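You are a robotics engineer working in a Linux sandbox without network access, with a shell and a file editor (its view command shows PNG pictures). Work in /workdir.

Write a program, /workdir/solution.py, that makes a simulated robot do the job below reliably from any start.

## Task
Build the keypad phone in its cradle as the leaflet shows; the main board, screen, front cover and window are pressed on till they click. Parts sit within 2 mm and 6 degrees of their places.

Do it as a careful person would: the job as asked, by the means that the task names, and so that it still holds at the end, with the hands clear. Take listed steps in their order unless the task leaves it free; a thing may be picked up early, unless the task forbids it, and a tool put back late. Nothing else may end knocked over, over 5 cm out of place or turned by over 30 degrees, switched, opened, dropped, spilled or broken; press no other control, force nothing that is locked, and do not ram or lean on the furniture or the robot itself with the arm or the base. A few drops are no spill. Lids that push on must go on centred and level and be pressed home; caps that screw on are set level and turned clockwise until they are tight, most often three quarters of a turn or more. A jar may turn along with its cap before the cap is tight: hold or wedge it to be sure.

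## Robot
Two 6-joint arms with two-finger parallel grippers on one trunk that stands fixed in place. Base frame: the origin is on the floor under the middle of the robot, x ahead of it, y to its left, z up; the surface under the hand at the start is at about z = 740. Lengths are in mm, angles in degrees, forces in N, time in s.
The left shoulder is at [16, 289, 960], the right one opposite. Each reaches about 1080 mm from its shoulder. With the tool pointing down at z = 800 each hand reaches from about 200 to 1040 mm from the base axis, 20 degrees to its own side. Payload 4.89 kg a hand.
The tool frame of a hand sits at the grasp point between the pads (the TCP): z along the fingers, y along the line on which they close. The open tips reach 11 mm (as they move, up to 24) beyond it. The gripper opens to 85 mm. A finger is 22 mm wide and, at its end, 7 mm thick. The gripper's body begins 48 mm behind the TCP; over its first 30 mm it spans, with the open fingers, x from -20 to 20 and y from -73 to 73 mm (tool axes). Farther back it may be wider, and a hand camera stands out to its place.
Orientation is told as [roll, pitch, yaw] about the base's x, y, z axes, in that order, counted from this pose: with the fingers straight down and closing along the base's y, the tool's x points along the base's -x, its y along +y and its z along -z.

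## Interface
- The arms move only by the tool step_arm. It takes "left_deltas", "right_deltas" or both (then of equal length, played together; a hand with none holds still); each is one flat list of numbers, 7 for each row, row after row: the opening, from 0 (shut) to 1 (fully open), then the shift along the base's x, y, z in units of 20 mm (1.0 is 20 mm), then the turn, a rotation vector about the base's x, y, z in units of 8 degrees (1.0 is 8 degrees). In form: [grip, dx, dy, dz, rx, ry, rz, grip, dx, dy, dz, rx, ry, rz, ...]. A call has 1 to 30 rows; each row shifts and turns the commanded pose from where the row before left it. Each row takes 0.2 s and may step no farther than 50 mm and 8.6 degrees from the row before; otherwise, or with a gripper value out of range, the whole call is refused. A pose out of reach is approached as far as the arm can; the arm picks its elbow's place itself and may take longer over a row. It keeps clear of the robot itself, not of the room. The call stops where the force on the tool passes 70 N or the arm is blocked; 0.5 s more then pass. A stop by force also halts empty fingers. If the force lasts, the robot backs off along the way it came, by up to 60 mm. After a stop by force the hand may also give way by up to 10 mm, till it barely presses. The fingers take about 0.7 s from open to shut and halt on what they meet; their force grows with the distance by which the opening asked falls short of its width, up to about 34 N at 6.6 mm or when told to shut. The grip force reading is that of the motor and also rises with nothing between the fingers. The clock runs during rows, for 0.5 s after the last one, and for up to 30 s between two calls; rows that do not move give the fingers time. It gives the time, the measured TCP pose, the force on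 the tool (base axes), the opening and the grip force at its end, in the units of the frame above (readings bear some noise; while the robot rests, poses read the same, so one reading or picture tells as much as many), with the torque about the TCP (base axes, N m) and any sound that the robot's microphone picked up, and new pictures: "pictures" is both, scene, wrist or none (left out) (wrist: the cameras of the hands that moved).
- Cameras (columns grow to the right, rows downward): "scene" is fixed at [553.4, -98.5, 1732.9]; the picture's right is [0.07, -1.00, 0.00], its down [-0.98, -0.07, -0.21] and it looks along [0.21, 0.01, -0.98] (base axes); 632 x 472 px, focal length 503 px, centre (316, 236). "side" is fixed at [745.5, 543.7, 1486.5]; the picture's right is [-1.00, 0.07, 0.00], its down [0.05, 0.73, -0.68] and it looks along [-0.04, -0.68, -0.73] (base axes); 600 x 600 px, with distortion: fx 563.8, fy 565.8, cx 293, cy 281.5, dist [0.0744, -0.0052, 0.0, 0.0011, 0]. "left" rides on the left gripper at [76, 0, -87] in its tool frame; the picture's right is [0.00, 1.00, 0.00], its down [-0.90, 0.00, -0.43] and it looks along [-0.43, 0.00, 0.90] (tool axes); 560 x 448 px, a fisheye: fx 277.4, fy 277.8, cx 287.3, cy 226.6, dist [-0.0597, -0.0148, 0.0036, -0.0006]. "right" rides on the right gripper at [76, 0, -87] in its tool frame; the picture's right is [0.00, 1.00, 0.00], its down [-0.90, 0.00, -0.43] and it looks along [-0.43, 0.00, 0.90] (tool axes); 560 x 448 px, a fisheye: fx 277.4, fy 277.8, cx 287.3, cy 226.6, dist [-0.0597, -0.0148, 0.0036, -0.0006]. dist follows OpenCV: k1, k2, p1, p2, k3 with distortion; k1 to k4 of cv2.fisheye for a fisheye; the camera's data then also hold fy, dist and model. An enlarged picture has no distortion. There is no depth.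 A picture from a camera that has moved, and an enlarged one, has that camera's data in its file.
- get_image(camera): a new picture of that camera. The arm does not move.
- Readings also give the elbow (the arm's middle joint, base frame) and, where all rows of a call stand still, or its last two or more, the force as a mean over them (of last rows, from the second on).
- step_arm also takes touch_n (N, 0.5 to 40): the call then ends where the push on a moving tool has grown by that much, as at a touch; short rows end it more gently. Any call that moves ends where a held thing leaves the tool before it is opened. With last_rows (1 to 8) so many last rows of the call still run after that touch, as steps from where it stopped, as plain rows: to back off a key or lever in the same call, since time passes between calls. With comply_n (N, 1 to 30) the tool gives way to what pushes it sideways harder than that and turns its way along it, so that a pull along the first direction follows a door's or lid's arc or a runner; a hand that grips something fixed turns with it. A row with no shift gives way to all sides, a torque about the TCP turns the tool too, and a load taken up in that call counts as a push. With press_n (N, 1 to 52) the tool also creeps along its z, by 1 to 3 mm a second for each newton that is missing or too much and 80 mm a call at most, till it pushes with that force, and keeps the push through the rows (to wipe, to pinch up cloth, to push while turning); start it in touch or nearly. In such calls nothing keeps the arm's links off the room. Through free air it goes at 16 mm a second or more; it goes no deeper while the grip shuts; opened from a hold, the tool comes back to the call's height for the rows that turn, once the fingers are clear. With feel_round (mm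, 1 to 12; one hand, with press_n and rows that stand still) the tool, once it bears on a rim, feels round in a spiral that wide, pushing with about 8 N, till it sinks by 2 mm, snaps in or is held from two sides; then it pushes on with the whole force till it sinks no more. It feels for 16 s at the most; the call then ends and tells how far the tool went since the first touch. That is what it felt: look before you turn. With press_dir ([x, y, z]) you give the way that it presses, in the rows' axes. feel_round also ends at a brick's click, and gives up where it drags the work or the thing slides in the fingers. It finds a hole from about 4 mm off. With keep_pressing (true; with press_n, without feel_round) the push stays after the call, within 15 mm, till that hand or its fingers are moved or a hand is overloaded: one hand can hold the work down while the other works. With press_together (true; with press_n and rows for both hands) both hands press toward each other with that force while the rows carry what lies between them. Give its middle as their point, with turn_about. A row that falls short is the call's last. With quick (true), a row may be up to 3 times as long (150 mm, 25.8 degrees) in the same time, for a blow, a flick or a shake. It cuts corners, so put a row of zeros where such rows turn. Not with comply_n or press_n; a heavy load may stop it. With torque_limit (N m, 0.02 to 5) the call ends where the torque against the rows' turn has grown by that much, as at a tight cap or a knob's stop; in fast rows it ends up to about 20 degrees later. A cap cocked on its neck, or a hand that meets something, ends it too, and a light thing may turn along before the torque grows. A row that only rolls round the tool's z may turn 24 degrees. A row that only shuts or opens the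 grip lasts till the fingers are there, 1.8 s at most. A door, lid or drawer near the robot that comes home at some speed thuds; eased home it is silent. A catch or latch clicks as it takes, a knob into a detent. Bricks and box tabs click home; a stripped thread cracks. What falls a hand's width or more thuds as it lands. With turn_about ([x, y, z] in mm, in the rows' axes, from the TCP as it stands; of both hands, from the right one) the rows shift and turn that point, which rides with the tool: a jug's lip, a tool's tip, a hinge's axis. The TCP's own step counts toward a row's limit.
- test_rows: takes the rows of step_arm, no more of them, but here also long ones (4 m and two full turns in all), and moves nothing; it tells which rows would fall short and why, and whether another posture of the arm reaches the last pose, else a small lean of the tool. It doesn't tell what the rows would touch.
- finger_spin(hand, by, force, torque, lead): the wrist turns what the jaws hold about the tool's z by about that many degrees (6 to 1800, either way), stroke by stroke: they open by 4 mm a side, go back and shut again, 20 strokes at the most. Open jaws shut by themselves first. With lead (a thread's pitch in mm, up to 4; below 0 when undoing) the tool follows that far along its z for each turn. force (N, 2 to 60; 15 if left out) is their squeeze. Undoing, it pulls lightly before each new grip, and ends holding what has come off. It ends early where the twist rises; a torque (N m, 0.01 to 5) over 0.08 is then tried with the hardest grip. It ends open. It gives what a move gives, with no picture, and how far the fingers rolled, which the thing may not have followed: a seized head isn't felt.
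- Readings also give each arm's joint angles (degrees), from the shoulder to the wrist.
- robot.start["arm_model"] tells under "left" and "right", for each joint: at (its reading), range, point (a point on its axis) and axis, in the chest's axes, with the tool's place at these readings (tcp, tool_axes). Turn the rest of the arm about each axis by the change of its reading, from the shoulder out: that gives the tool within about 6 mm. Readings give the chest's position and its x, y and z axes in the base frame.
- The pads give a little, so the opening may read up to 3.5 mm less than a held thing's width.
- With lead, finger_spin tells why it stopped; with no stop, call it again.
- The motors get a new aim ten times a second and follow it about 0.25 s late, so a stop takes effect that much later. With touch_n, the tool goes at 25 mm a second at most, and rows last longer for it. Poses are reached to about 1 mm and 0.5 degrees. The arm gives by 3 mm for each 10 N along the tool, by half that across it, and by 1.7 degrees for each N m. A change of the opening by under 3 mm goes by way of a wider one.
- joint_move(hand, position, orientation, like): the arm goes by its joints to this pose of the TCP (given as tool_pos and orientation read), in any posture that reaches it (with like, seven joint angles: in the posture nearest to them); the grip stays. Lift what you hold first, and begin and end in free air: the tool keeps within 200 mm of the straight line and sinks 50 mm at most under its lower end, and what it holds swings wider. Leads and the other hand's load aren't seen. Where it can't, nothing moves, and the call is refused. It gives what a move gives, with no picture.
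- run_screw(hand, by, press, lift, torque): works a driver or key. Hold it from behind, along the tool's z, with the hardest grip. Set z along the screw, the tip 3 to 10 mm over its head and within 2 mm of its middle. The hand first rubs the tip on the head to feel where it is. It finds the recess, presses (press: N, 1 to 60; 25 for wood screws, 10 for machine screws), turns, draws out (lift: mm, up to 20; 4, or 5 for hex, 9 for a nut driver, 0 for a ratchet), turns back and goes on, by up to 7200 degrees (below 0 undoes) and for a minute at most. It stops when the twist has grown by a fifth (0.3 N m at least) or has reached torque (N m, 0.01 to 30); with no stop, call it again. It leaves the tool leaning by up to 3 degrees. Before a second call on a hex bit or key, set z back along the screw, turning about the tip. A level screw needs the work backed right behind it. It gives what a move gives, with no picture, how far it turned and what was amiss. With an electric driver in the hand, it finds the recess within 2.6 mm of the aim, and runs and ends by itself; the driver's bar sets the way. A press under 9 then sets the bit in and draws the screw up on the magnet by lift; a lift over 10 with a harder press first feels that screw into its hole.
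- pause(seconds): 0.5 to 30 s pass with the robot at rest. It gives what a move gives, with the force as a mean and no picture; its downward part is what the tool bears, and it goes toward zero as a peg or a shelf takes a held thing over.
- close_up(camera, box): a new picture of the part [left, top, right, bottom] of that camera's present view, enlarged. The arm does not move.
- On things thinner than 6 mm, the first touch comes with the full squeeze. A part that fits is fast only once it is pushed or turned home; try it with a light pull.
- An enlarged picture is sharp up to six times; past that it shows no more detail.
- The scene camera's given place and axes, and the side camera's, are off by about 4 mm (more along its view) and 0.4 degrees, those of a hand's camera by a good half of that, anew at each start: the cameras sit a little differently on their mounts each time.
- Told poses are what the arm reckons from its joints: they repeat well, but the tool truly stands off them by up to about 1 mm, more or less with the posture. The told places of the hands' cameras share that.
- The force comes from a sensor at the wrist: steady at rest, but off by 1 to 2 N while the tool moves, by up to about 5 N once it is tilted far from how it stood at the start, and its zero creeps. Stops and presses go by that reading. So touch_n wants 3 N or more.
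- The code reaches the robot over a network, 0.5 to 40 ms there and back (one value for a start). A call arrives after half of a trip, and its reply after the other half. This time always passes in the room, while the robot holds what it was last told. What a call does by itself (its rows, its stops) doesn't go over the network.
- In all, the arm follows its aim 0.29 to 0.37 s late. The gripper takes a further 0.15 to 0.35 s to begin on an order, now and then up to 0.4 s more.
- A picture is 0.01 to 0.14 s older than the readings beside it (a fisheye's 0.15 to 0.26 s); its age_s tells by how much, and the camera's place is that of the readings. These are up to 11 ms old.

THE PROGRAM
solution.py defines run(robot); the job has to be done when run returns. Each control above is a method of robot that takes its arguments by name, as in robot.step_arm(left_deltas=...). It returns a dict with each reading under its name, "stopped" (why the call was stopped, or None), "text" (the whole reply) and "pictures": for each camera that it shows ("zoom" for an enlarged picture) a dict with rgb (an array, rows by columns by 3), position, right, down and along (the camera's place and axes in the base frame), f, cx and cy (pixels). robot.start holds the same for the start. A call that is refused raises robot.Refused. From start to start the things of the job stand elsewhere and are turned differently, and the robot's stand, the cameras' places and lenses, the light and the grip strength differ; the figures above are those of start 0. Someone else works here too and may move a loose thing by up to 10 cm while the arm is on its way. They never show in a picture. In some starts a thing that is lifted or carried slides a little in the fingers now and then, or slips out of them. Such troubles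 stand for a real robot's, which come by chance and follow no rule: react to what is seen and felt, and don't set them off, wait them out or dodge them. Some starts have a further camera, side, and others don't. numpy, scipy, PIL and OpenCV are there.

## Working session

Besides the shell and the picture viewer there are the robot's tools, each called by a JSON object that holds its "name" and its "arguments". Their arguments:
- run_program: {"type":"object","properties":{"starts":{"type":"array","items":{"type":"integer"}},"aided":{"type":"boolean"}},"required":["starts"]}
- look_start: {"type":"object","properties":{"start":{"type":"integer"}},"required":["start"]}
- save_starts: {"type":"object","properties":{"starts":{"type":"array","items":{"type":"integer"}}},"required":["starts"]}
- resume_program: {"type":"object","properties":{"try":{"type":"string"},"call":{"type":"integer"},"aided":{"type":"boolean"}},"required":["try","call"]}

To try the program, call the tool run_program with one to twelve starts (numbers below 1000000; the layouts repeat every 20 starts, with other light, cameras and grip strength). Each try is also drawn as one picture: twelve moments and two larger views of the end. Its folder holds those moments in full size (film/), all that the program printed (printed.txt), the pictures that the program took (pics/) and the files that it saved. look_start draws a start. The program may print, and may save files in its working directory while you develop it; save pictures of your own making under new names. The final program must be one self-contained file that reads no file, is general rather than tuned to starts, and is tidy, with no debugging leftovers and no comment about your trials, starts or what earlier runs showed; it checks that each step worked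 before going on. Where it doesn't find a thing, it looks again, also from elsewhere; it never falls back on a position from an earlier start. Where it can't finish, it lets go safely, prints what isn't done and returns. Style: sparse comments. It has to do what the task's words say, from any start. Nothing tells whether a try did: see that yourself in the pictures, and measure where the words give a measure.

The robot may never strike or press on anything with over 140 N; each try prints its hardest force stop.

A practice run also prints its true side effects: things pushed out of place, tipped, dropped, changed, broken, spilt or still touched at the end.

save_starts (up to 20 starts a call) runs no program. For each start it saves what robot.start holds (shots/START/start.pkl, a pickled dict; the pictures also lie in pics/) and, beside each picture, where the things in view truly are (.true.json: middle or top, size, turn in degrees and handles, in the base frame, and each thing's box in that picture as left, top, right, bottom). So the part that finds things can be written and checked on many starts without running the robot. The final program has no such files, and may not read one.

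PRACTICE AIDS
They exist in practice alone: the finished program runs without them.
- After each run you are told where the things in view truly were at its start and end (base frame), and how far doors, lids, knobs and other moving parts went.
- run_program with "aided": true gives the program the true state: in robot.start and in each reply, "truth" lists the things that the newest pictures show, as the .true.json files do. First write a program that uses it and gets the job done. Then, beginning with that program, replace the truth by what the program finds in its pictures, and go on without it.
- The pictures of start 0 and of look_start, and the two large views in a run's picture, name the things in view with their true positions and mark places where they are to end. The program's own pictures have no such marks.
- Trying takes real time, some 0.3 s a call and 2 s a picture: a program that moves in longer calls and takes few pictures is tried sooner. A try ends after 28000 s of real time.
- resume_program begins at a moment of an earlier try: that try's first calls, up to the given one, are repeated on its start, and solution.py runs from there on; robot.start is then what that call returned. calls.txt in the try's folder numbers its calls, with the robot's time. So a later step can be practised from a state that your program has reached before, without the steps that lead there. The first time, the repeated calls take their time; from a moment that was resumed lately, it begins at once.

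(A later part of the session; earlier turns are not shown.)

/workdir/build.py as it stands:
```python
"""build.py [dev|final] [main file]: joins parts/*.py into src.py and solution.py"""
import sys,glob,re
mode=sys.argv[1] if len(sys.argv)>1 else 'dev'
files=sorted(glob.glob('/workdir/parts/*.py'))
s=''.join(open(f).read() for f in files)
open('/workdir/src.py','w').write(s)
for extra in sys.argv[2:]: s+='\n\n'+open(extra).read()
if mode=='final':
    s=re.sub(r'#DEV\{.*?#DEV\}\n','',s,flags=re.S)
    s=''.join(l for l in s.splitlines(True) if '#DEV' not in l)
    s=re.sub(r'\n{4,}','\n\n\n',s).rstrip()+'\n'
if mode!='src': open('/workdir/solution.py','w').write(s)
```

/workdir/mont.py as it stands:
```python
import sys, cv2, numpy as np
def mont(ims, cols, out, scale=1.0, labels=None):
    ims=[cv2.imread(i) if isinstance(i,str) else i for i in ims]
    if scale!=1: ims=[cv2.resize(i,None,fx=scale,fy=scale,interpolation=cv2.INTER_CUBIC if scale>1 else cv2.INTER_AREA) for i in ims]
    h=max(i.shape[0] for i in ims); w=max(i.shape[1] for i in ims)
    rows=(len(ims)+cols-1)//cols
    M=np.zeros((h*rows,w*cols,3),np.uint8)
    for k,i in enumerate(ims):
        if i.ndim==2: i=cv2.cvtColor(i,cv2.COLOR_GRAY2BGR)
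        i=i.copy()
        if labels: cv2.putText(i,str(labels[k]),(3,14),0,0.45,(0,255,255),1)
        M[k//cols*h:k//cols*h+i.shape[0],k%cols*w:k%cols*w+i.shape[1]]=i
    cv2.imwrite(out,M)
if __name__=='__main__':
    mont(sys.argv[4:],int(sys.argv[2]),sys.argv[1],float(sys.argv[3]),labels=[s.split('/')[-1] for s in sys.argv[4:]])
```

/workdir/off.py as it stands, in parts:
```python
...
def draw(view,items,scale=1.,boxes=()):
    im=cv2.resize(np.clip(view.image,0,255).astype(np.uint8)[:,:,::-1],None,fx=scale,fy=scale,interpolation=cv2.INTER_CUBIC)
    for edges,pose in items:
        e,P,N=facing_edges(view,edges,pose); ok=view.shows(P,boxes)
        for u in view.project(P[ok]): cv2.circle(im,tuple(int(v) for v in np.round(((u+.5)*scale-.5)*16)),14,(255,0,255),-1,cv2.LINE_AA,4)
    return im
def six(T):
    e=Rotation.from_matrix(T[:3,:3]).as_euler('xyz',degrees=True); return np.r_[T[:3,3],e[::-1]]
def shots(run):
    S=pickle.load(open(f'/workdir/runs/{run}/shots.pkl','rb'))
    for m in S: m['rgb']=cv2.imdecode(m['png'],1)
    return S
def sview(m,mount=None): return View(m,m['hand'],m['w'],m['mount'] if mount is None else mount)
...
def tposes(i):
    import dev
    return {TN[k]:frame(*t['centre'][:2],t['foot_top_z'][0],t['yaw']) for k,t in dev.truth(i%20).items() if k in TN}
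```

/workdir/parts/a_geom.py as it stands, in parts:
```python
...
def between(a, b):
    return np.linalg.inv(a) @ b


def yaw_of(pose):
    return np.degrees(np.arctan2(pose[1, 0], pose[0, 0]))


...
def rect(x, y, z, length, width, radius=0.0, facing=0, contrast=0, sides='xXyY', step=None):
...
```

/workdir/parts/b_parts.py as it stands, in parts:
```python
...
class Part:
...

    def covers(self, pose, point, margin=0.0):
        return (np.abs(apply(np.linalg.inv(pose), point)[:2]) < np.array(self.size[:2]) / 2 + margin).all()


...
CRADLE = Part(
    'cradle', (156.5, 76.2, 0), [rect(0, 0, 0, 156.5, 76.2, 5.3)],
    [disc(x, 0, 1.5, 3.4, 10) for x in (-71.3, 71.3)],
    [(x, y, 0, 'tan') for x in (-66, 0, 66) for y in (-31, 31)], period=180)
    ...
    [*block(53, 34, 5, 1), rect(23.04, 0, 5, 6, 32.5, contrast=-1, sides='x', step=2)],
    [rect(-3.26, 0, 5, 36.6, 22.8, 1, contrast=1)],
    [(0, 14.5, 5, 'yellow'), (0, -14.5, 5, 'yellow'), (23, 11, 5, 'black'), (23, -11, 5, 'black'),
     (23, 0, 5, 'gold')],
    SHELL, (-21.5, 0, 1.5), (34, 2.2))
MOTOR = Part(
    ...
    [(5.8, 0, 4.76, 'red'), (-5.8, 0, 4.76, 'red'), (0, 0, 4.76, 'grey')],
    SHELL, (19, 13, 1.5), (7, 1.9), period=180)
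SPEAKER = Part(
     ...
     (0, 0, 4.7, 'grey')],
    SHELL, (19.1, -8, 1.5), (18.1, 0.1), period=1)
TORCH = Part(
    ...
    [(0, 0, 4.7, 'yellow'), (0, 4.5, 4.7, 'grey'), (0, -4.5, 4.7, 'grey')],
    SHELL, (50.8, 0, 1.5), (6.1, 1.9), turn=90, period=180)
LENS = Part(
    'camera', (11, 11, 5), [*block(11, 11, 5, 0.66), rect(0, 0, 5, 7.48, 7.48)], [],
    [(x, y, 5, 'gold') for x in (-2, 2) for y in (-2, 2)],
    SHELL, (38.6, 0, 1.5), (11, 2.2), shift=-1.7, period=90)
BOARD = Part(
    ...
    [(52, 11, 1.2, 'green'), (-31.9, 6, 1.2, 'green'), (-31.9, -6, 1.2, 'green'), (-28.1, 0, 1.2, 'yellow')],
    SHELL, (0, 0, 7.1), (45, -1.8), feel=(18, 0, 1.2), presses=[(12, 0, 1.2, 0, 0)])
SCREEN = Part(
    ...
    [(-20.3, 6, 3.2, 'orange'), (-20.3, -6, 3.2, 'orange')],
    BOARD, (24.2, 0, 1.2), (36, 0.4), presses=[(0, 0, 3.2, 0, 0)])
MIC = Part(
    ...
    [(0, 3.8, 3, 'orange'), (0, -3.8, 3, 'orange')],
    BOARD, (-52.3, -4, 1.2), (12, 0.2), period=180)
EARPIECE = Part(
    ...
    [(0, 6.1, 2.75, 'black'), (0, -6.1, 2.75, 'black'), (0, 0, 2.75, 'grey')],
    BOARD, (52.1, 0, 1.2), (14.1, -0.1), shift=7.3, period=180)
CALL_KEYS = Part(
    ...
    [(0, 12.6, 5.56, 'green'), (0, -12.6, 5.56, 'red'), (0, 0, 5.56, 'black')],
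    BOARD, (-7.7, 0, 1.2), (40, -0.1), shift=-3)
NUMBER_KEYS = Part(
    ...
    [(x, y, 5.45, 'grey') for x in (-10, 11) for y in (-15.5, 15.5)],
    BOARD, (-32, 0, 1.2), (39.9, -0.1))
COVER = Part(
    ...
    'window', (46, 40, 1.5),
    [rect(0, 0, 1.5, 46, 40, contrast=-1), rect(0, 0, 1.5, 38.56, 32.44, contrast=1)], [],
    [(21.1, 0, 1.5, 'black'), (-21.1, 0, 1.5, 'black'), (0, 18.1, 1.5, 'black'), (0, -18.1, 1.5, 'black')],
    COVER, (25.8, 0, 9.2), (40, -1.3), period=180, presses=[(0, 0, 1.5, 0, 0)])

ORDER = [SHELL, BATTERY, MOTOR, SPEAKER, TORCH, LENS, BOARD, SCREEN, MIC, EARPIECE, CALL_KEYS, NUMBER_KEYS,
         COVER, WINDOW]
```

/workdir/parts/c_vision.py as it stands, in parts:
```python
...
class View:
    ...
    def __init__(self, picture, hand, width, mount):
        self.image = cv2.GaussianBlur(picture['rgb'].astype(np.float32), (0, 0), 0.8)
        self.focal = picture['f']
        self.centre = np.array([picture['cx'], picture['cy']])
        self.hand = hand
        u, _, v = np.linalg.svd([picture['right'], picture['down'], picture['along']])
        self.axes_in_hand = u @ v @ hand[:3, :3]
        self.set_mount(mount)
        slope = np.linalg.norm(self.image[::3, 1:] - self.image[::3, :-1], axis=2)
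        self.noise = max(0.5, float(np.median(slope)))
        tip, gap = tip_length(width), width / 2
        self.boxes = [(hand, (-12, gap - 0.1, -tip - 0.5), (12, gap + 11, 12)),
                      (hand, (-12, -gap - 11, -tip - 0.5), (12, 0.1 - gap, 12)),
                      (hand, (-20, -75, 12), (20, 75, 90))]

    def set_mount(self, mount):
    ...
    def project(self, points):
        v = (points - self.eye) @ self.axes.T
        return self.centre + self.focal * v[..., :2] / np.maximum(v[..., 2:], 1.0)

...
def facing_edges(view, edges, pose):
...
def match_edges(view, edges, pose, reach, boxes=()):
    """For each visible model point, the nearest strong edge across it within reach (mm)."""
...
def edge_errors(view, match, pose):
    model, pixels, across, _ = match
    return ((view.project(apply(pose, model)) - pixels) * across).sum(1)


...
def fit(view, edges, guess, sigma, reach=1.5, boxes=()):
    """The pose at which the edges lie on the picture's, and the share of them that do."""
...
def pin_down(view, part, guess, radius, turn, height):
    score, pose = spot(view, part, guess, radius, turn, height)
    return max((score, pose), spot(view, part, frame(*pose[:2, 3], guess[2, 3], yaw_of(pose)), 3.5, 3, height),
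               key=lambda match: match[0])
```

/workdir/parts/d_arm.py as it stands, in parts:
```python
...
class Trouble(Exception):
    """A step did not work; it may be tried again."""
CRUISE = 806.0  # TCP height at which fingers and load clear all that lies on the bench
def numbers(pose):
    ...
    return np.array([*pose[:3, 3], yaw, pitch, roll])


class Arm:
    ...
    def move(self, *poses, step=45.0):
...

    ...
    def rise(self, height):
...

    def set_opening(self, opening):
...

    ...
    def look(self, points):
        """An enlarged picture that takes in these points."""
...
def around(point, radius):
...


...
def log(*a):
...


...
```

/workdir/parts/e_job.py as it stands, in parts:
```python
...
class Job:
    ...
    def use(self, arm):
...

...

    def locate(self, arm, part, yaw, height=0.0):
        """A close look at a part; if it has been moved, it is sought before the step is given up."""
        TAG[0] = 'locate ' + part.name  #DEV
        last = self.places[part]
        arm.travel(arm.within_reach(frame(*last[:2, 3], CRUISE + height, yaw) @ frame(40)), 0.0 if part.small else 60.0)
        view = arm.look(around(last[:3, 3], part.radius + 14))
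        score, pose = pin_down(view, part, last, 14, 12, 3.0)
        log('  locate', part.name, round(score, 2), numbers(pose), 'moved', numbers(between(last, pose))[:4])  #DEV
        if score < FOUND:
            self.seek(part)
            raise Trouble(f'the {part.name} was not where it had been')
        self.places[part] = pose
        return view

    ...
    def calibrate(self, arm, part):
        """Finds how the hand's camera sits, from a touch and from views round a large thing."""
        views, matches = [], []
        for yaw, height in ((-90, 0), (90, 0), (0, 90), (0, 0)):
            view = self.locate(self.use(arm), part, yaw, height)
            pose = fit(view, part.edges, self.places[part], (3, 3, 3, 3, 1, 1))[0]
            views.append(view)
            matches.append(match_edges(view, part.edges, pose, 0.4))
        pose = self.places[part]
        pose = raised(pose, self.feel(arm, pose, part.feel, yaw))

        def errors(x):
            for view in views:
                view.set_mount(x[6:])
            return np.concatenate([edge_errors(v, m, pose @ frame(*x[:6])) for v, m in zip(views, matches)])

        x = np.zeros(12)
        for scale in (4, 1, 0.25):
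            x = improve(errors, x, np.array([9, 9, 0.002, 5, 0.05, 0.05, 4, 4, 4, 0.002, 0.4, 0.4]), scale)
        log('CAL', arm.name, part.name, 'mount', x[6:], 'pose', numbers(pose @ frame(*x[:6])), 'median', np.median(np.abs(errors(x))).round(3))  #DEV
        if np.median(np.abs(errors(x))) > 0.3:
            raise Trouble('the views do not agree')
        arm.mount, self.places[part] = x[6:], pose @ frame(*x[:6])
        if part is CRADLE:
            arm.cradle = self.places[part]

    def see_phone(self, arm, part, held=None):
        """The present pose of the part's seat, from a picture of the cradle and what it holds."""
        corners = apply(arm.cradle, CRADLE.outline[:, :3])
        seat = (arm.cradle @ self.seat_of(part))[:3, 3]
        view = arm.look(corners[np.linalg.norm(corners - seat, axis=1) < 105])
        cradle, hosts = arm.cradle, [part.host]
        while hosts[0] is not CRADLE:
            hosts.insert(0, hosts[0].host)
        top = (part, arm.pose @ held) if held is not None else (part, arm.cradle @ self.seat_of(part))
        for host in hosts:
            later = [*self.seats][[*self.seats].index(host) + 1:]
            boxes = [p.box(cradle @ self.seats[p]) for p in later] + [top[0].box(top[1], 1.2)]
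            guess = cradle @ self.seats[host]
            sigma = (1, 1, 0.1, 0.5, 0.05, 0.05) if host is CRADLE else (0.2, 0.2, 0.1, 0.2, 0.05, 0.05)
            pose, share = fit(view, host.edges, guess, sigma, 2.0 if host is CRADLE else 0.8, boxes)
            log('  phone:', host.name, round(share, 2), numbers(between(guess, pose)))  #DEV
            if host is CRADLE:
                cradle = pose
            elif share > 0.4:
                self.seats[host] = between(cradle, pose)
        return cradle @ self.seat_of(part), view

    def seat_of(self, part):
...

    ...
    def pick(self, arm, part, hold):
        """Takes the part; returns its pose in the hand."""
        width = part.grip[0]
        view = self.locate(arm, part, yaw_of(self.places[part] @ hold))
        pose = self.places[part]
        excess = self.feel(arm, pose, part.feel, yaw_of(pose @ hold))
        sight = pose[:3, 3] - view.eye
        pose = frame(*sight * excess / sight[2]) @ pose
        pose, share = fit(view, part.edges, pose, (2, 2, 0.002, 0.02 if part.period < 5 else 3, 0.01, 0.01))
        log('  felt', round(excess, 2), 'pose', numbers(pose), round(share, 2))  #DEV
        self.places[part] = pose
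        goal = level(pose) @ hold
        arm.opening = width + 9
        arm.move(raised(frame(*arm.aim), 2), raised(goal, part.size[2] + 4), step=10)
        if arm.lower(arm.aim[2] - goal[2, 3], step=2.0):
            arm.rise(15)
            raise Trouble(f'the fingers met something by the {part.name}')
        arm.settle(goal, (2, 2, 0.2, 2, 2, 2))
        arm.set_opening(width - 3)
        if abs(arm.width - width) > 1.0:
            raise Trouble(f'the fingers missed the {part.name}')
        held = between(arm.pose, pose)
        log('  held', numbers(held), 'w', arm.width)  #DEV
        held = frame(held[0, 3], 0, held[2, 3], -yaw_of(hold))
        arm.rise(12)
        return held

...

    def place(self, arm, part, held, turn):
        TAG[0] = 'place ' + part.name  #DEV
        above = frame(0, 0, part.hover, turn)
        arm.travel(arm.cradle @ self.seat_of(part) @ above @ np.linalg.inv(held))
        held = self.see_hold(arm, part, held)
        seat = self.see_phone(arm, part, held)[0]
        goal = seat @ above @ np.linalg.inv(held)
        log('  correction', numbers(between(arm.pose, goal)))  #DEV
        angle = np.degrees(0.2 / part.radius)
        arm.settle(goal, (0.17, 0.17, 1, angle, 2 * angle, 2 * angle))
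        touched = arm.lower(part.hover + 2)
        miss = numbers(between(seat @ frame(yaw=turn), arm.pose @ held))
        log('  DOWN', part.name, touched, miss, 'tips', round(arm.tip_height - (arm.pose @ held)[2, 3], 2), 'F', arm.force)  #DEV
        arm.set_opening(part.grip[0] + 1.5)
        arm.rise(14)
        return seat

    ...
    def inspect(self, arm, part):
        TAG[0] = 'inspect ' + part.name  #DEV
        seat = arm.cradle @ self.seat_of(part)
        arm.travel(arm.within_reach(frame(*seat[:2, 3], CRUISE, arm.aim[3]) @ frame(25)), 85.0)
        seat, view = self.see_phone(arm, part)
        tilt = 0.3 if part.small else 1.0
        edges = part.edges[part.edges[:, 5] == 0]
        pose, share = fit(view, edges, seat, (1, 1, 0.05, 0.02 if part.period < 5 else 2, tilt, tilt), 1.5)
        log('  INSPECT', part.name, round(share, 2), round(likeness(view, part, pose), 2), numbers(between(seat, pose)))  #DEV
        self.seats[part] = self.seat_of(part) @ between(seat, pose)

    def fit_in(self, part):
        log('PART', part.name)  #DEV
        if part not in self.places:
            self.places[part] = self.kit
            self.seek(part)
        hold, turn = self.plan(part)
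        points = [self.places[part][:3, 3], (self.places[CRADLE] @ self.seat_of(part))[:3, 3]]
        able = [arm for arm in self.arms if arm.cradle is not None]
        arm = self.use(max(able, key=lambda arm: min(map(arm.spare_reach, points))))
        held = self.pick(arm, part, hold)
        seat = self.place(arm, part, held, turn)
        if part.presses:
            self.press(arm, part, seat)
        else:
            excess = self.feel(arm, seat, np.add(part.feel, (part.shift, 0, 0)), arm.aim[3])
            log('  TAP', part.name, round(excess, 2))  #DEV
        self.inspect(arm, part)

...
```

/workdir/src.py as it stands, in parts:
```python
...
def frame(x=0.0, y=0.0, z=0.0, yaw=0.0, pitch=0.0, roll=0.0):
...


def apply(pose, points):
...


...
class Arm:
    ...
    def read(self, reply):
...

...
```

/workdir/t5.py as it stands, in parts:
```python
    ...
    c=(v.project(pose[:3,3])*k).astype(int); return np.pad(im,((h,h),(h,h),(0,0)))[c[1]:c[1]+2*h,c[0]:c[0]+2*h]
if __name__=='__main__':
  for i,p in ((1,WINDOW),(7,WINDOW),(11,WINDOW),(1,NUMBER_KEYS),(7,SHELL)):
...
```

View /workdir/v/a.png

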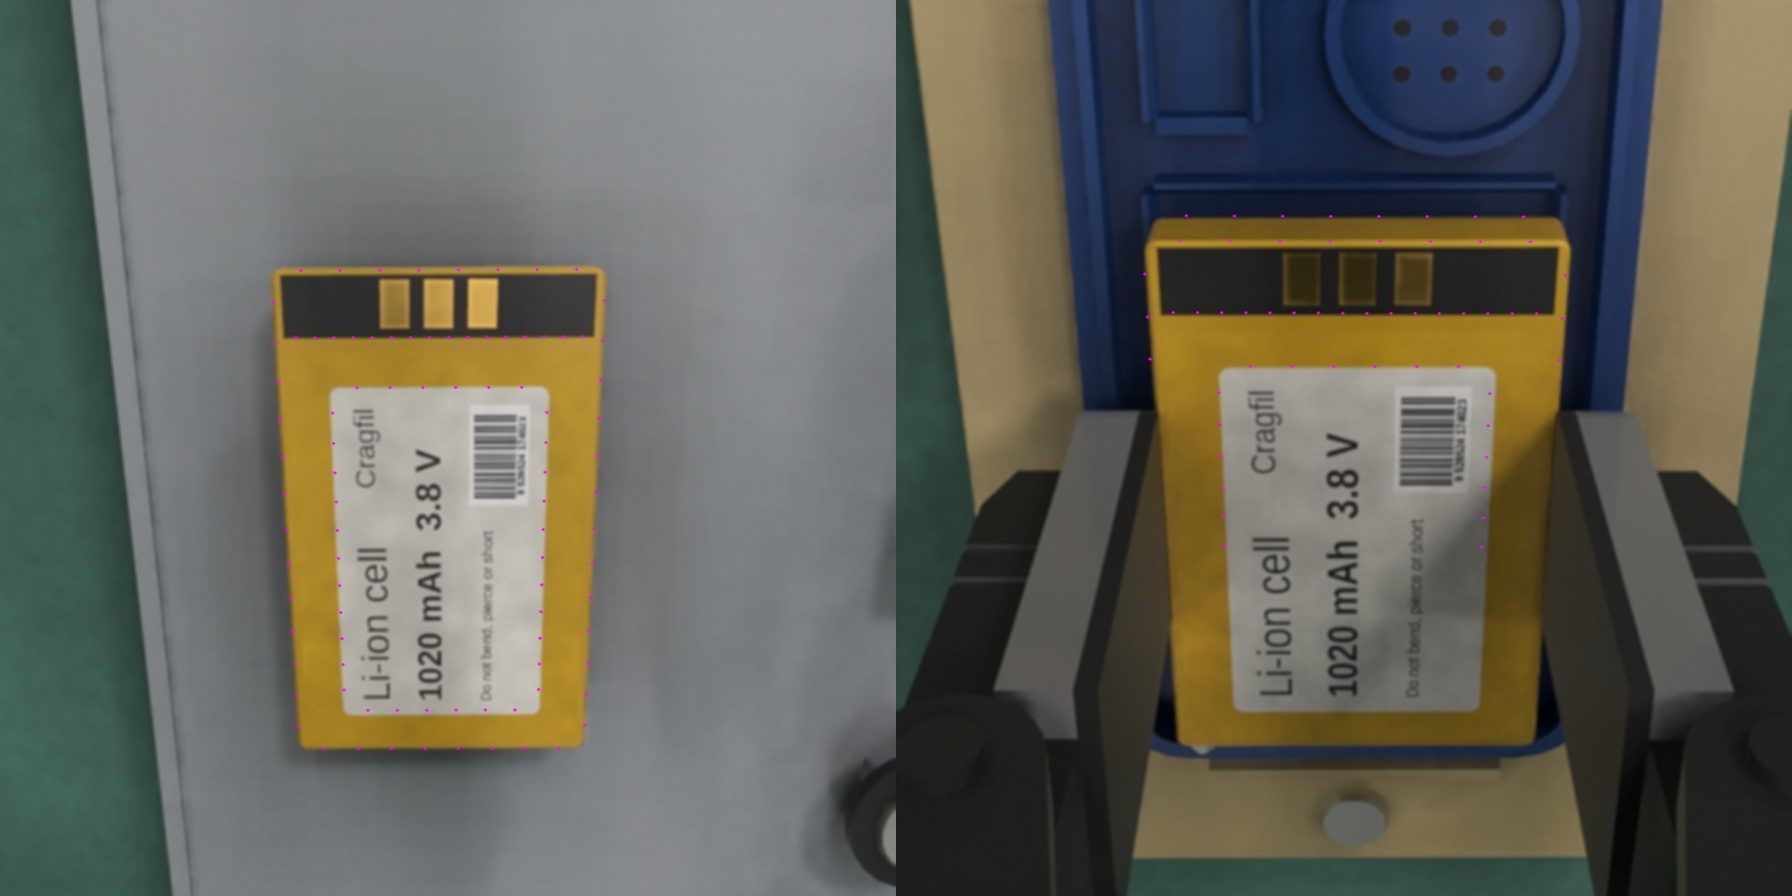

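```bash
cd /workdir && python3 - <<'E'
def sub(f,a,b,n=1):
    s=open(f).read(); assert a in s,(f,a); open(f,'w').write(s.replace(a,b,n))
sub('parts/c_vision.py',"""        self.boxes = [(hand, (-12, gap - 0.1, -tip - 0.5), (12, gap + 11, 12)),
                      (hand, (-12, -gap - 11, -tip - 0.5), (12, 0.1 - gap, 12)),
                      (hand, (-20, -75, 12), (20, 75, 90))]
""","""        self.boxes = [(hand, (-22, -75, 44), (22, 75, 90))]
        for side in (hand, hand @ frame(yaw=180)):
            self.boxes += [(side, (-12, gap - 0.5, -tip - 0.5), (12, gap + 11, 18)),
                           (side, (-20, gap + 2, 10), (20, 75, 44))]
""")
E
python3 build.py src; python3 - <<'E'
from off import *
S=shots('020_start3'); T=tposes(3)
Z={'camera':750.92,'vibration motor':751.06,'torch lamp':751.02,'microphone':751.12,'earpiece':751.47}
ims=[[],[]]
def crop(v,p,pose):
    im=draw(v,[(p.edges,pose)],2.); c=(v.project(apply(pose,(0,0,2)))*2).astype(int)
    return im[max(c[1]-190,0):c[1]+190,max(0,c[0]-180):c[0]+180]
for p in ORDER:
    I=[i for i,m in enumerate(S) if m['tag']=='locate '+p.name]
    if p.name not in Z: continue
    g=T[p].copy(); g[2,3]=Z[p.name]
    v=sview(S[I[0]]); sc,a=pin_down(v,p,g,8,5,.01); a,sh=fit(v,p.edges,a,(2,2,.002,3,.01,.01),1); ims[0].append(crop(v,p,a))
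    v=sview(S[I[1]]); b,sh2=fit(v,p.edges,a,(2,2,.002,3,.01,.01),1.5); ims[1].append(crop(v,p,b))
mont(ims[0]+ims[1],5,'v/a.png')
E
```

```text
(no output)
```

View /workdir/v/a.png

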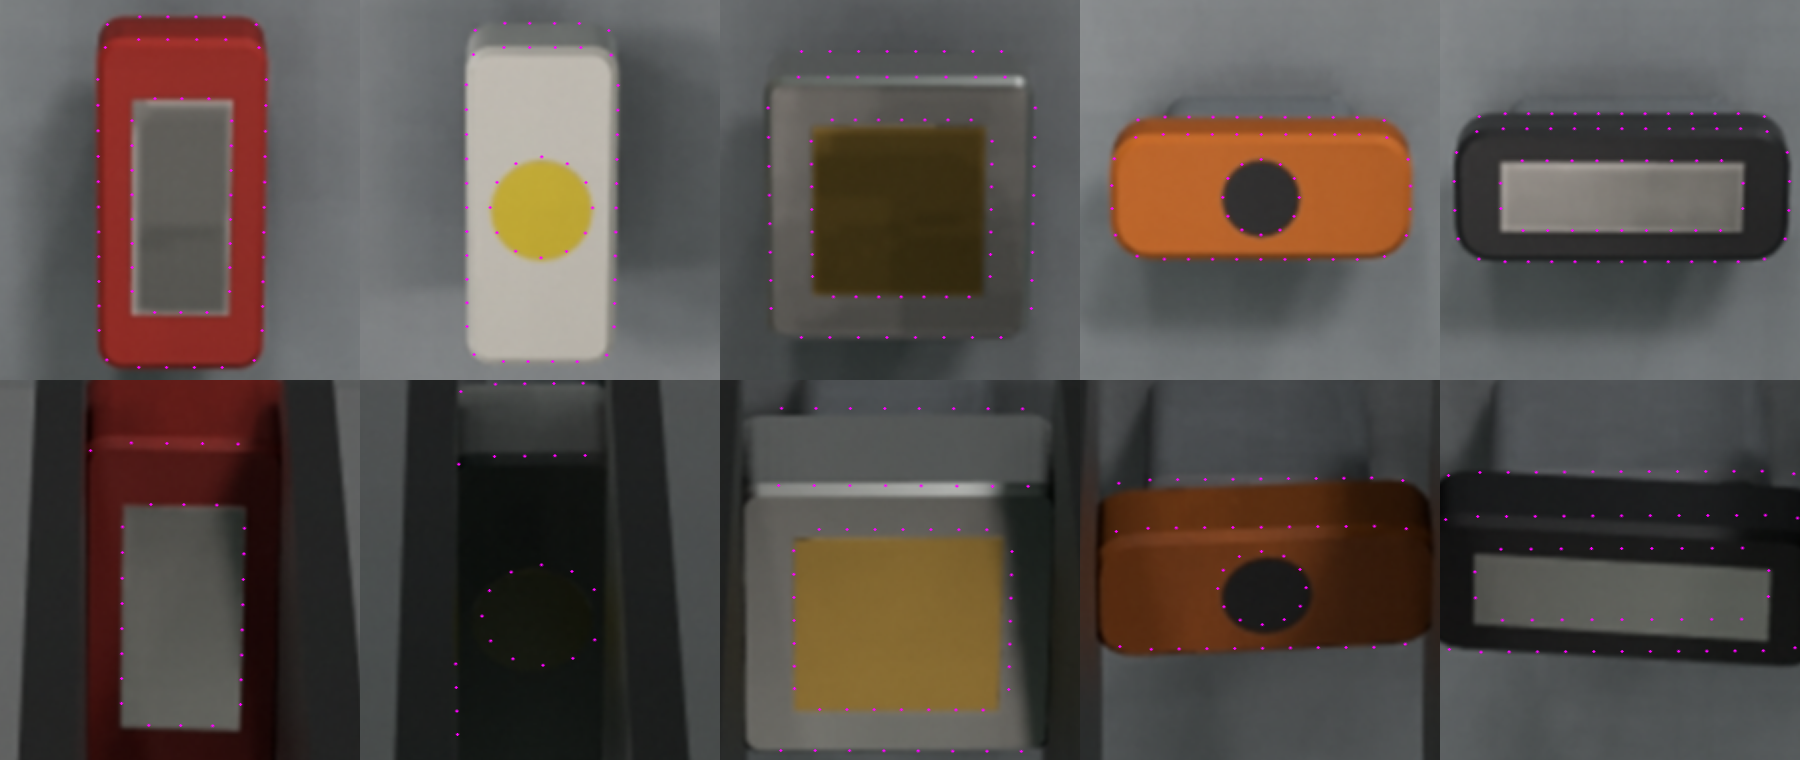

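```bash
cd /workdir && grep CAL runs/021_start3/log.txt; python3 - <<'E'
from off import *
S=shots('021_start3')
M={'left':S[16]['mount'],'right':np.array([0.82,-2.56,-0.75,0,0.26,0.1])}
for i,m in enumerate(S):
    if not any(k in m['tag'] for k in ('cradle','place','inspect')) or m['f']>700: continue
    v=sview(m,M[m['arm']]); g=frame(690.2,9.5,751.8 if m['arm']=='left' else 750.9,-90)
    p,sh=fit(v,CRADLE.edges,g,(3,3,3,3,2,2),2)
    p,sh=fit(v,CRADLE.edges,p,(3,3,3,3,2,2),.6)
    e=edge_errors(v,match_edges(v,CRADLE.edges,p,.4),p)
    print(i,m['arm'],m['tag'][:14],six(m['hand'])[:4].round(0),six(p),round(sh,2),np.median(abs(e)).round(3),len(e))
E
```

```text
CAL left cradle mount [ 1.64 -0.99 -1.76 -0.   -0.11 -0.22] pose [690.55   9.82 751.61 -89.86   0.02  -0.01] median 0.085
CAL right cradle mount [ 0.82 -2.56 -0.75 -0.    0.26  0.1 ] pose [689.82   9.49 750.92 -89.96  -0.05  -0.05] median 0.11
8 left locate cradle [688. -29. 806. -90.] [690.46   9.75 751.56 -89.92   0.31   0.1 ] 0.99 0.093 127
9 left locate cradle [692.  52. 806.  90.] [690.49   9.71 751.53 -89.91  -0.08   0.25] 0.98 0.091 132
10 left locate cradle [730.   8. 896.   0.] [690.58   9.87 751.37 -89.84  -0.11   0.11] 1.0 0.03 132
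11 left locate cradle [729.  12. 806.  -0.] [690.6   10.08 751.42 -89.81  -0.15   0.08] 0.99 0.061 132
12 right locate cradle [691. -30. 806. -90.] [689.73   9.54 750.73 -90.     0.09   0.19] 0.98 0.041 125
13 right locate cradle [692.  50. 807.  90.] [689.74   9.5  750.88 -90.    -0.39   0.08] 1.0 0.056 132
14 right locate cradle [728.  10. 896.   0.] [689.99   9.57 750.22 -89.95  -0.15  -0.49] 1.0 0.053 132
15 right locate cradle [730.  12. 806.   0.] [689.97   9.45 750.94 -89.83   0.06  -0.3 ] 1.0 0.048 132
17 left place back she [691.   9. 782. -90.] [691.25   9.21 751.38 -89.84   0.05  -0.26] 0.96 0.056 72
18 left place back she [691.   9. 782. -90.] [691.25   9.22 751.45 -89.86   0.04  -0.24] 0.96 0.034 71
19 left inspect back s [690. -15. 806. -90.] [690.62  10.24 751.23 -89.87   0.16  -0.12] 1.0 0.019 132
22 left place battery [691.  31. 786.  90.] [690.24  10.25 751.   -89.88  -0.15   0.18] 1.0 0.02 104
23 left inspect batter [691.  56. 806.  90.] [690.34   9.7  751.27 -89.88  -0.08   0.19] 0.99 0.026 132
27 left place vibratio [704. -10. 788. -90.] [690.69   9.3  751.24 -89.86   0.09  -0.15] 1.0 0.022 85
28 left inspect vibrat [704. -35. 806. -90.] [690.67   9.74 751.38 -89.9    0.1   -0.14] 1.0 0.024 132
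32 left place loudspea [683. -10. 786. -90.] [690.73   9.39 751.5  -89.85   0.13  -0.18] 1.0 0.037 98
33 left inspect loudsp [683. -35. 806. -90.] [690.5    9.55 751.25 -89.9    0.11  -0.03] 1.0 0.031 132
```

```bash
cd /workdir && cat > dims.py <<'E'
"""dims.py RUN...: mean outward miss of each model side in the locate pictures"""
from off import *
import glob
def groups(p):
    e=p.edges; keys={}
    for i,r in enumerate(e):
        if abs(r[3])>.999: k=('x',round(r[0],2),round(r[2],2),int(r[3]))
        elif abs(r[4])>.999: k=('y',round(r[1],2),round(r[2],2),int(r[4]))
        else: continue
        keys.setdefault(k,[]).append(i)
    return {k:v for k,v in keys.items() if len(v)>=2}
def report(v,p,pose):
    out=[]
    for k,I in groups(p).items():
        m=match_edges(v,p.edges[I],pose,.7)
        if len(m[0])<2: continue
        e,P,N=facing_edges(v,p.edges[I],pose)
        d=v.project(P[:1]+N[:1]*.1)-v.project(P[:1]); 
        r=((m[1]-v.project(apply(pose,m[0])))@d[0])/(d[0]@d[0])*.1
        out.append(f'{k[0]}{k[1]:+.1f}@{k[2]:.1f}:{np.median(r):+.2f}')
    return ' '.join(out)
if __name__=='__main__':
  for run in sys.argv[1:]:
    run=glob.glob(f'runs/{run}*')[0][5:]
    S=shots(run); T=tposes(int(run.split('start')[1]))
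    for p in ORDER:
        I=[i for i,m in enumerate(S) if m['tag']=='locate '+p.name]
        if not I: continue
        v=sview(S[I[0]]); g=T[p].copy(); g[2,3]-=.8*(S[I[0]]['arm']=='right')
        sc,a=pin_down(v,p,g,8,5,.01); a,sh=fit(v,p.edges,a,(2,2,.002,3,.01,.01),1)
        print(p.name,round(sh,2),report(v,p,a))
E
python3 dims.py 020 021 | cut -c1-420
```

```text
vibration motor 1.0 x-7.0@4.8:+0.08 x+7.0@4.8:+0.08 y-3.5@4.8:+0.04 y+3.5@4.8:+0.04 x+7.0@0.0:-0.00 x-4.6@4.8:+0.18 x+4.6@4.8:-0.04 y-2.1@4.8:+0.03 y+2.1@4.8:+0.04
loudspeaker 0.93 
torch lamp 0.98 x-3.0@4.7:+0.03 x+3.0@4.7:+0.02 y-6.5@4.7:+0.05 y+6.5@4.7:-0.09 y-6.5@0.0:-0.01
camera 0.78 x-5.5@5.0:+0.07 x+5.5@5.0:+0.04 y-5.5@5.0:-0.07 y+5.5@5.0:-0.11 x+5.5@0.0:-0.12 x-3.7@5.0:-0.06 x+3.7@5.0:-0.33 y-3.7@5.0:-0.29 y+3.7@5.0:-0.03
main board 0.89 x-56.0@1.2:-0.27 x+56.0@1.2:+0.11 y-22.5@1.2:+0.01 y+22.5@1.2:+0.26 x-40.6@1.2:-0.03 x-45.7@1.2:+0.05 x-33.1@1.2:-0.03 x-38.1@1.2:+0.12 x-25.6@1.2:-0.06 x-30.6@1.2:+0.07 x-18.1@1.2:-0.01 x-23.1@1.2:+0.13 x-5.0@1.2:+0.11 x-10.1@1.2:+0.03
screen 0.86 x-23.0@3.2:-0.02 x+23.0@3.2:-0.25 y-18.0@3.2:-0.11 y+18.0@3.2:-0.03 x-23.0@0.0:-0.30 x-16.2@3.2:-0.06 x+21.2@3.2:-0.12 y-16.2@3.2:-0.01 y+16.2@3.2:-0.05 x-23.0@3.2:+0.04 x-17.7@3.2:+0.02 y-11.2@3.2:+0.03 y+11.2@3.2:-0.06
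microphone 0.92 x-2.5@3.0:-0.02 x+2.5@3.0:+0.03 y-6.0@3.0:+0.07 y+6.0@3.0:+0.06 x+2.5@0.0:-0.02
earpiece 0.96 x-2.8@2.8:-0.02 x+2.8@2.8:+0.05 y-7.0@2.8:+0.01 y+7.0@2.8:+0.02 x+2.8@0.0:+0.01 x-1.5@2.8:+0.09 x+1.5@2.8:-0.05 y-5.1@2.8:+0.03 y+5.1@2.8:+0.01
call keypad 0.91 x-6.5@2.7:+0.02 x+6.5@2.7:-0.12 y-20.0@2.7:+0.12 y+20.0@2.7:+0.23 x-6.5@0.0:+0.01 x-5.1@5.6:-0.07 x+5.1@5.6:+0.03 y-18.1@5.6:+0.05 y-7.1@5.6:+0.12 y-6.6@5.6:-0.02 y+6.6@5.6:+0.03 y+7.1@5.6:+0.00 y+18.1@5.6:-0.07
number keypad 0.77 x-15.8@2.6:+0.13 x+15.8@2.6:+0.31 y-19.9@2.6:+0.14 y+19.9@2.6:+0.28 x-15.8@0.0:-0.24 x-13.9@5.5:-0.13 x-6.9@5.5:-0.17 y-17.8@5.5:+0.13 y-6.2@5.5:-0.04 y-5.8@5.5:-0.01 y+5.8@5.5:+0.09 y+6.2@5.5:-0.15 y+17.8@5.5:+0.23 x-6.5@5.5:+0.07 x+0.4@5.5:-0.09 x+0.8@5.5:-0.01 x+7.8@5.5:+0.03 x+8.1@5.5:-0.10 x+15.1@5.5:+0.02
window 0.54 x-23.0@1.5:-0.53 x+23.0@1.5:+0.02 y-20.0@1.5:-0.10 y+20.0@1.5:-0.50 x-19.3@1.5:-0.54 x+19.3@1.5:-0.01 y-16.2@1.5:+0.02 y+16.2@1.5:-0.38
back shell 0.91 x-59.0@4.2:+0.12 x+59.0@4.2:+0.26 y-25.0@4.2:+0.13 y+25.0@4.2:+0.09 x-55.7@5.7:+0.08 x+55.7@5.7:+0.15 y-21.7@5.7:+0.03 y+21.7@5.7:+0.07 x-56.9@5.7:+0.01 x+56.9@5.7:-1.04 y-22.9@5.7:+0.05 y+22.9@5.7:+0.02 x+15.8@1.5:-0.13 y-11.2@1.5:-0.13 x+14.3@1.5:-0.13 y-12.8@1.5:-0.11 y-7.2@1.5:-0.12 y-8.8@1.5:-0.14 y-3.2@1.5:-0.09 y-4.8@1.5:-0.12 x+19.9@1.5:-0.01 x+18.4@1.5:-0.18 x+23.9@1.5:-0.00 x+22.4@1.5:-0.13
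battery 0.72 x-26.5@5.0:-0.07 x+26.5@5.0:+0.24 y-17.0@5.0:-0.04 y+17.0@5.0:-0.04 x+20.0@5.0:+0.05 x-21.6@5.0:+0.58 x+15.0@5.0:+0.03 y-11.4@5.0:+0.22 y+11.4@5.0:+0.19
vibration motor 0.98 x-7.0@4.8:+0.10 x+7.0@4.8:-0.01 y-3.5@4.8:+0.03 y+3.5@4.8:+0.03 x-7.0@0.0:-0.01 x-4.6@4.8:-0.05 x+4.6@4.8:+0.08 y-2.1@4.8:+0.01 y+2.1@4.8:+0.01
loudspeaker 0.85 
torch lamp 0.98 x-3.0@4.7:+0.01 x+3.0@4.7:+0.00 y-6.5@4.7:+0.04 y+6.5@4.7:-0.12 y-6.5@0.0:+0.00
```

```bash
cd /workdir && cat > ed.py <<'E'
def sub(f,a,b,n=1):
    f={'A':'parts/a_geom.py','B':'parts/b_parts.py','C':'parts/c_vision.py','D':'parts/d_arm.py','J':'parts/e_job.py'}.get(f,f)
    s=open('/workdir/'+f).read(); assert a in s,(f,a); open('/workdir/'+f,'w').write(s.replace(a,b,n))
E
python3 - <<'E'
from ed import sub
sub('B',"rect(0, 0, 5, 7.48, 7.48)","rect(0, 0, 5, 7.15, 7.15)")
sub('B',"[rect(-3.26, 0, 5, 36.6, 22.8, 1, contrast=1)],","[rect(23.04, 0, 5, 6, 32.5, contrast=-1, sides='XyY', step=1.5)],")
sub('B',"[rect(0, 0, 1.5, 46, 40, contrast=-1), rect(0, 0, 1.5, 38.56, 32.44, contrast=1)]","[rect(0, 0, 0, 46, 40, contrast=-1), rect(0, 0, 0, 38.5, 32.44, contrast=1)]")
sub('B',"(7, 1.9), period","(7, 1.5), period")
sub('B',"(6.1, 1.9), turn","(6.1, 1.5), turn")
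sub('B',"(11, 2.2), shift","(11, 1.8), shift")
sub('B',"(34, 2.2))","(34, 1.8))")
sub('B',"(18.1, 0.1), period","(18.1, -0.2), period")
sub('B',"(36, 0.4)","(36, 0)")
sub('B',"(12, 0.2)","(12, -0.3)")
sub('B',"(14.1, -0.1)","(14.1, -0.5)")
sub('B',"(40, -0.1)","(40, -0.4)")
sub('B',"(39.9, -0.1)","(39.9, -0.4)")
sub('B',"(40, -1.3)","(40, -1.6)")
sub('B',"(45, -1.8)","(45, -2)")
sub('J',"""        view = arm.look(around(last[:3, 3], part.radius + 14))
        score, pose = pin_down(view, part, last, 14, 12, 3.0)
""","""        view = arm.look(part.surround(last, 12))
        score, pose = pin_down(view, part, last, 12, 12, 3.0)
""")
sub('B',"""    def covers(""","""    def surround(self, pose, margin):
        return apply(pose, rect(0, 0, self.size[2] / 2, *np.add(self.size[:2], 2 * margin), step=4)[:, :3])

    def covers(""")
sub('J',"""        for yaw, height in ((-90, 0), (90, 0), (0, 90), (0, 0)):
            view = self.locate(self.use(arm), part, yaw, height)
""","""        for yaw in (-90, 90, 0):
            self.locate(self.use(arm), part, yaw)
            arm.move(frame(*self.places[part][:2, 3], CRUISE - 8, yaw) @ frame(20))
            view = arm.look(part.surround(self.places[part], 1))
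""")
sub('J',"def locate(self, arm, part, yaw, height=0.0)","def locate(self, arm, part, yaw)")
sub('J',"CRUISE + height, yaw","CRUISE, yaw")
s=open('parts/e_job.py').read()
a=s.index("        arm.set_opening(width - 3)"); b=s.index("    def place(")
s=s[:a]+'''        view = arm.look(part.surround(pose, 4))
        near, share = fit(view, part.edges, pose, (2, 2, 0.002, 0.02 if part.period < 5 else 3, 0.01, 0.01))
        log('  open fingers', round(share, 2), numbers(between(arm.pose, pose))[:4], numbers(between(arm.pose, near))[:4])  #DEV
        arm.set_opening(width - 3.5)
        if abs(arm.width - width) > 1.0:
            raise Trouble(f'the fingers missed the {part.name}')
        held = between(arm.pose, near)
        held = frame(held[0, 3], 0, held[2, 3], -yaw_of(hold))
        self.see_hold(arm, part, held)  #DEV
        arm.rise(12)
        return held

    def see_hold(self, arm, part, held):
        view = arm.look(part.surround(arm.pose @ held, 6))
        along, across, tilt = (1.5, 0.4, 0.5) if part.small else (1.5, 0.4, 1.0)
        sigma = (*((across, along) if part.turn else (along, across)), 0.03, 0.02 if part.period < 5 else 0.5, tilt, tilt)
        fits = [(*fit(view, part.edges, arm.pose @ frame(x) @ held, sigma, 1.0), x) for x in (0, -1.5, 1.5, -3, 3)]
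        pose, share, _ = max(fits, key=lambda f: f[1] - 0.03 * abs(f[2]))
        log('  in hand', round(share, 2), numbers(between(arm.pose, pose) @ np.linalg.inv(frame(yaw=yaw_of(held)))) - (*held[:3, 3], 0, 0, 0), 'w', arm.width, arm.reply[arm.name + '_grasp_force'])  #DEV
        return between(arm.pose, pose)

'''+s[b:]
open('parts/e_job.py','w').write(s)
sub('J',"sigma = (1, 1, 0.1, 0.5, 0.05, 0.05) if host is CRADLE else (0.2, 0.2, 0.1, 0.2, 0.05, 0.05)","sigma = (1, 1, 0.01, 0.5, 0.02, 0.02) if host is CRADLE else (0.2, 0.2, 0.002, 0.2, 0.002, 0.002)")
sub('J',"""        self.seats[part] = self.seat_of(part) @ between(seat, pose)""","""        off = between(seat, pose)
        self.seats[part] = self.seat_of(part) @ frame(*off[:2, 3], 0, yaw_of(off))""")
sub('J',"""            log('  TAP', part""","""            log('  TAP', part""")
E
python3 build.py dev; cat > lg.sh <<'E'
#!/bin/bash
grep -v -e '^      #' -e '  seen' -e '\[picture' /workdir/runs/$1*/log.txt | cut -c1-${2:-170}
E
chmod +x lg.sh
```

```text
(no output)
```

{"name": "run_program", "arguments": {"starts": [3]}}

```text
start 3: the program ran to its end; ended at 413 s after 229 calls; force stops 0; side effects: none; picture: runs/022_start3/film.png
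truly, at the start (base frame, mm): back shell middle [584.0, 42.0, 745.0], turned -39.0 degrees; slim battery middle [723.0, 245.0, 754.0], turned -97.0 degrees; round loudspeaker middle [669.0, 290.0, 754.0], turned -97.0 degrees; vibration motor middle [664.0, 252.0, 754.0], turned -97.0 degrees; square camera middle [659.0, 212.0, 754.0], turned -97.0 degrees; torch lamp middle [619.0, 296.0, 754.0], turned -97.0 degrees; earpiece middle [614.0, 258.0, 753.0], turned -97.0 degrees; microphone middle [609.0, 218.0, 753.0], turned -97.0 degrees; number keypad middle [668.0, -177.0, 754.0], turned -106.0 degrees; call keypad middle [719.0, -273.0, 754.0], turned -106.0 degrees; main board middle [552.0, 266.0, 752.0], turned -97.0 degrees; small screen middle [738.0, -206.0, 753.0], turned -106.0 degrees; front cover middle [579.0, -189.0, 749.0], turned -106.0 degrees; screen window middle [649.0, -243.0, 752.0], turned -106.0 degrees; fascia parts board middle [649.0, -209.0, 745.0], turned -106.0 degrees; charge display middle [655.0, 435.0, 754.0], turned -90.0 degrees
truly, at the end (base frame, mm): back shell middle [690.0, 10.0, 757.0], turned -90.0 degrees; slim battery middle [690.0, 31.0, 756.0], turned -90.0 degrees; round loudspeaker middle [683.0, -9.0, 756.0], turned -90.0 degrees; vibration motor middle [704.0, -10.0, 756.0], turned -90.0 degrees; square camera middle [690.0, -29.0, 756.0], turned -90.0 degrees; torch lamp middle [691.0, -41.0, 756.0], turned -90.0 degrees; earpiece middle [614.0, 258.0, 753.0], turned -97.0 degrees; number keypad middle [668.0, -177.0, 754.0], turned -106.0 degrees; call keypad middle [719.0, -273.0, 754.0], turned -106.0 degrees; main board middle [559.0, 251.0, 752.0], turned -99.0 degrees; small screen middle [738.0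, -206.0, 753.0], turned -106.0 degrees; front cover middle [579.0, -189.0, 749.0], turned -106.0 degrees; screen window middle [649.0, -243.0, 752.0], turned -106.0 degrees; button cap middle [588.0, 465.0, 756.0], turned -90.0 degrees; charging board middle [655.0, 497.0, 758.0], turned -90.0 degrees; charge display middle [655.0, 435.0, 754.0], turned -90.0 degrees
the left arm did not get there (stopped in row 4 (left hand): the held thing left the tool; the commanded pose is now the measured one)
```

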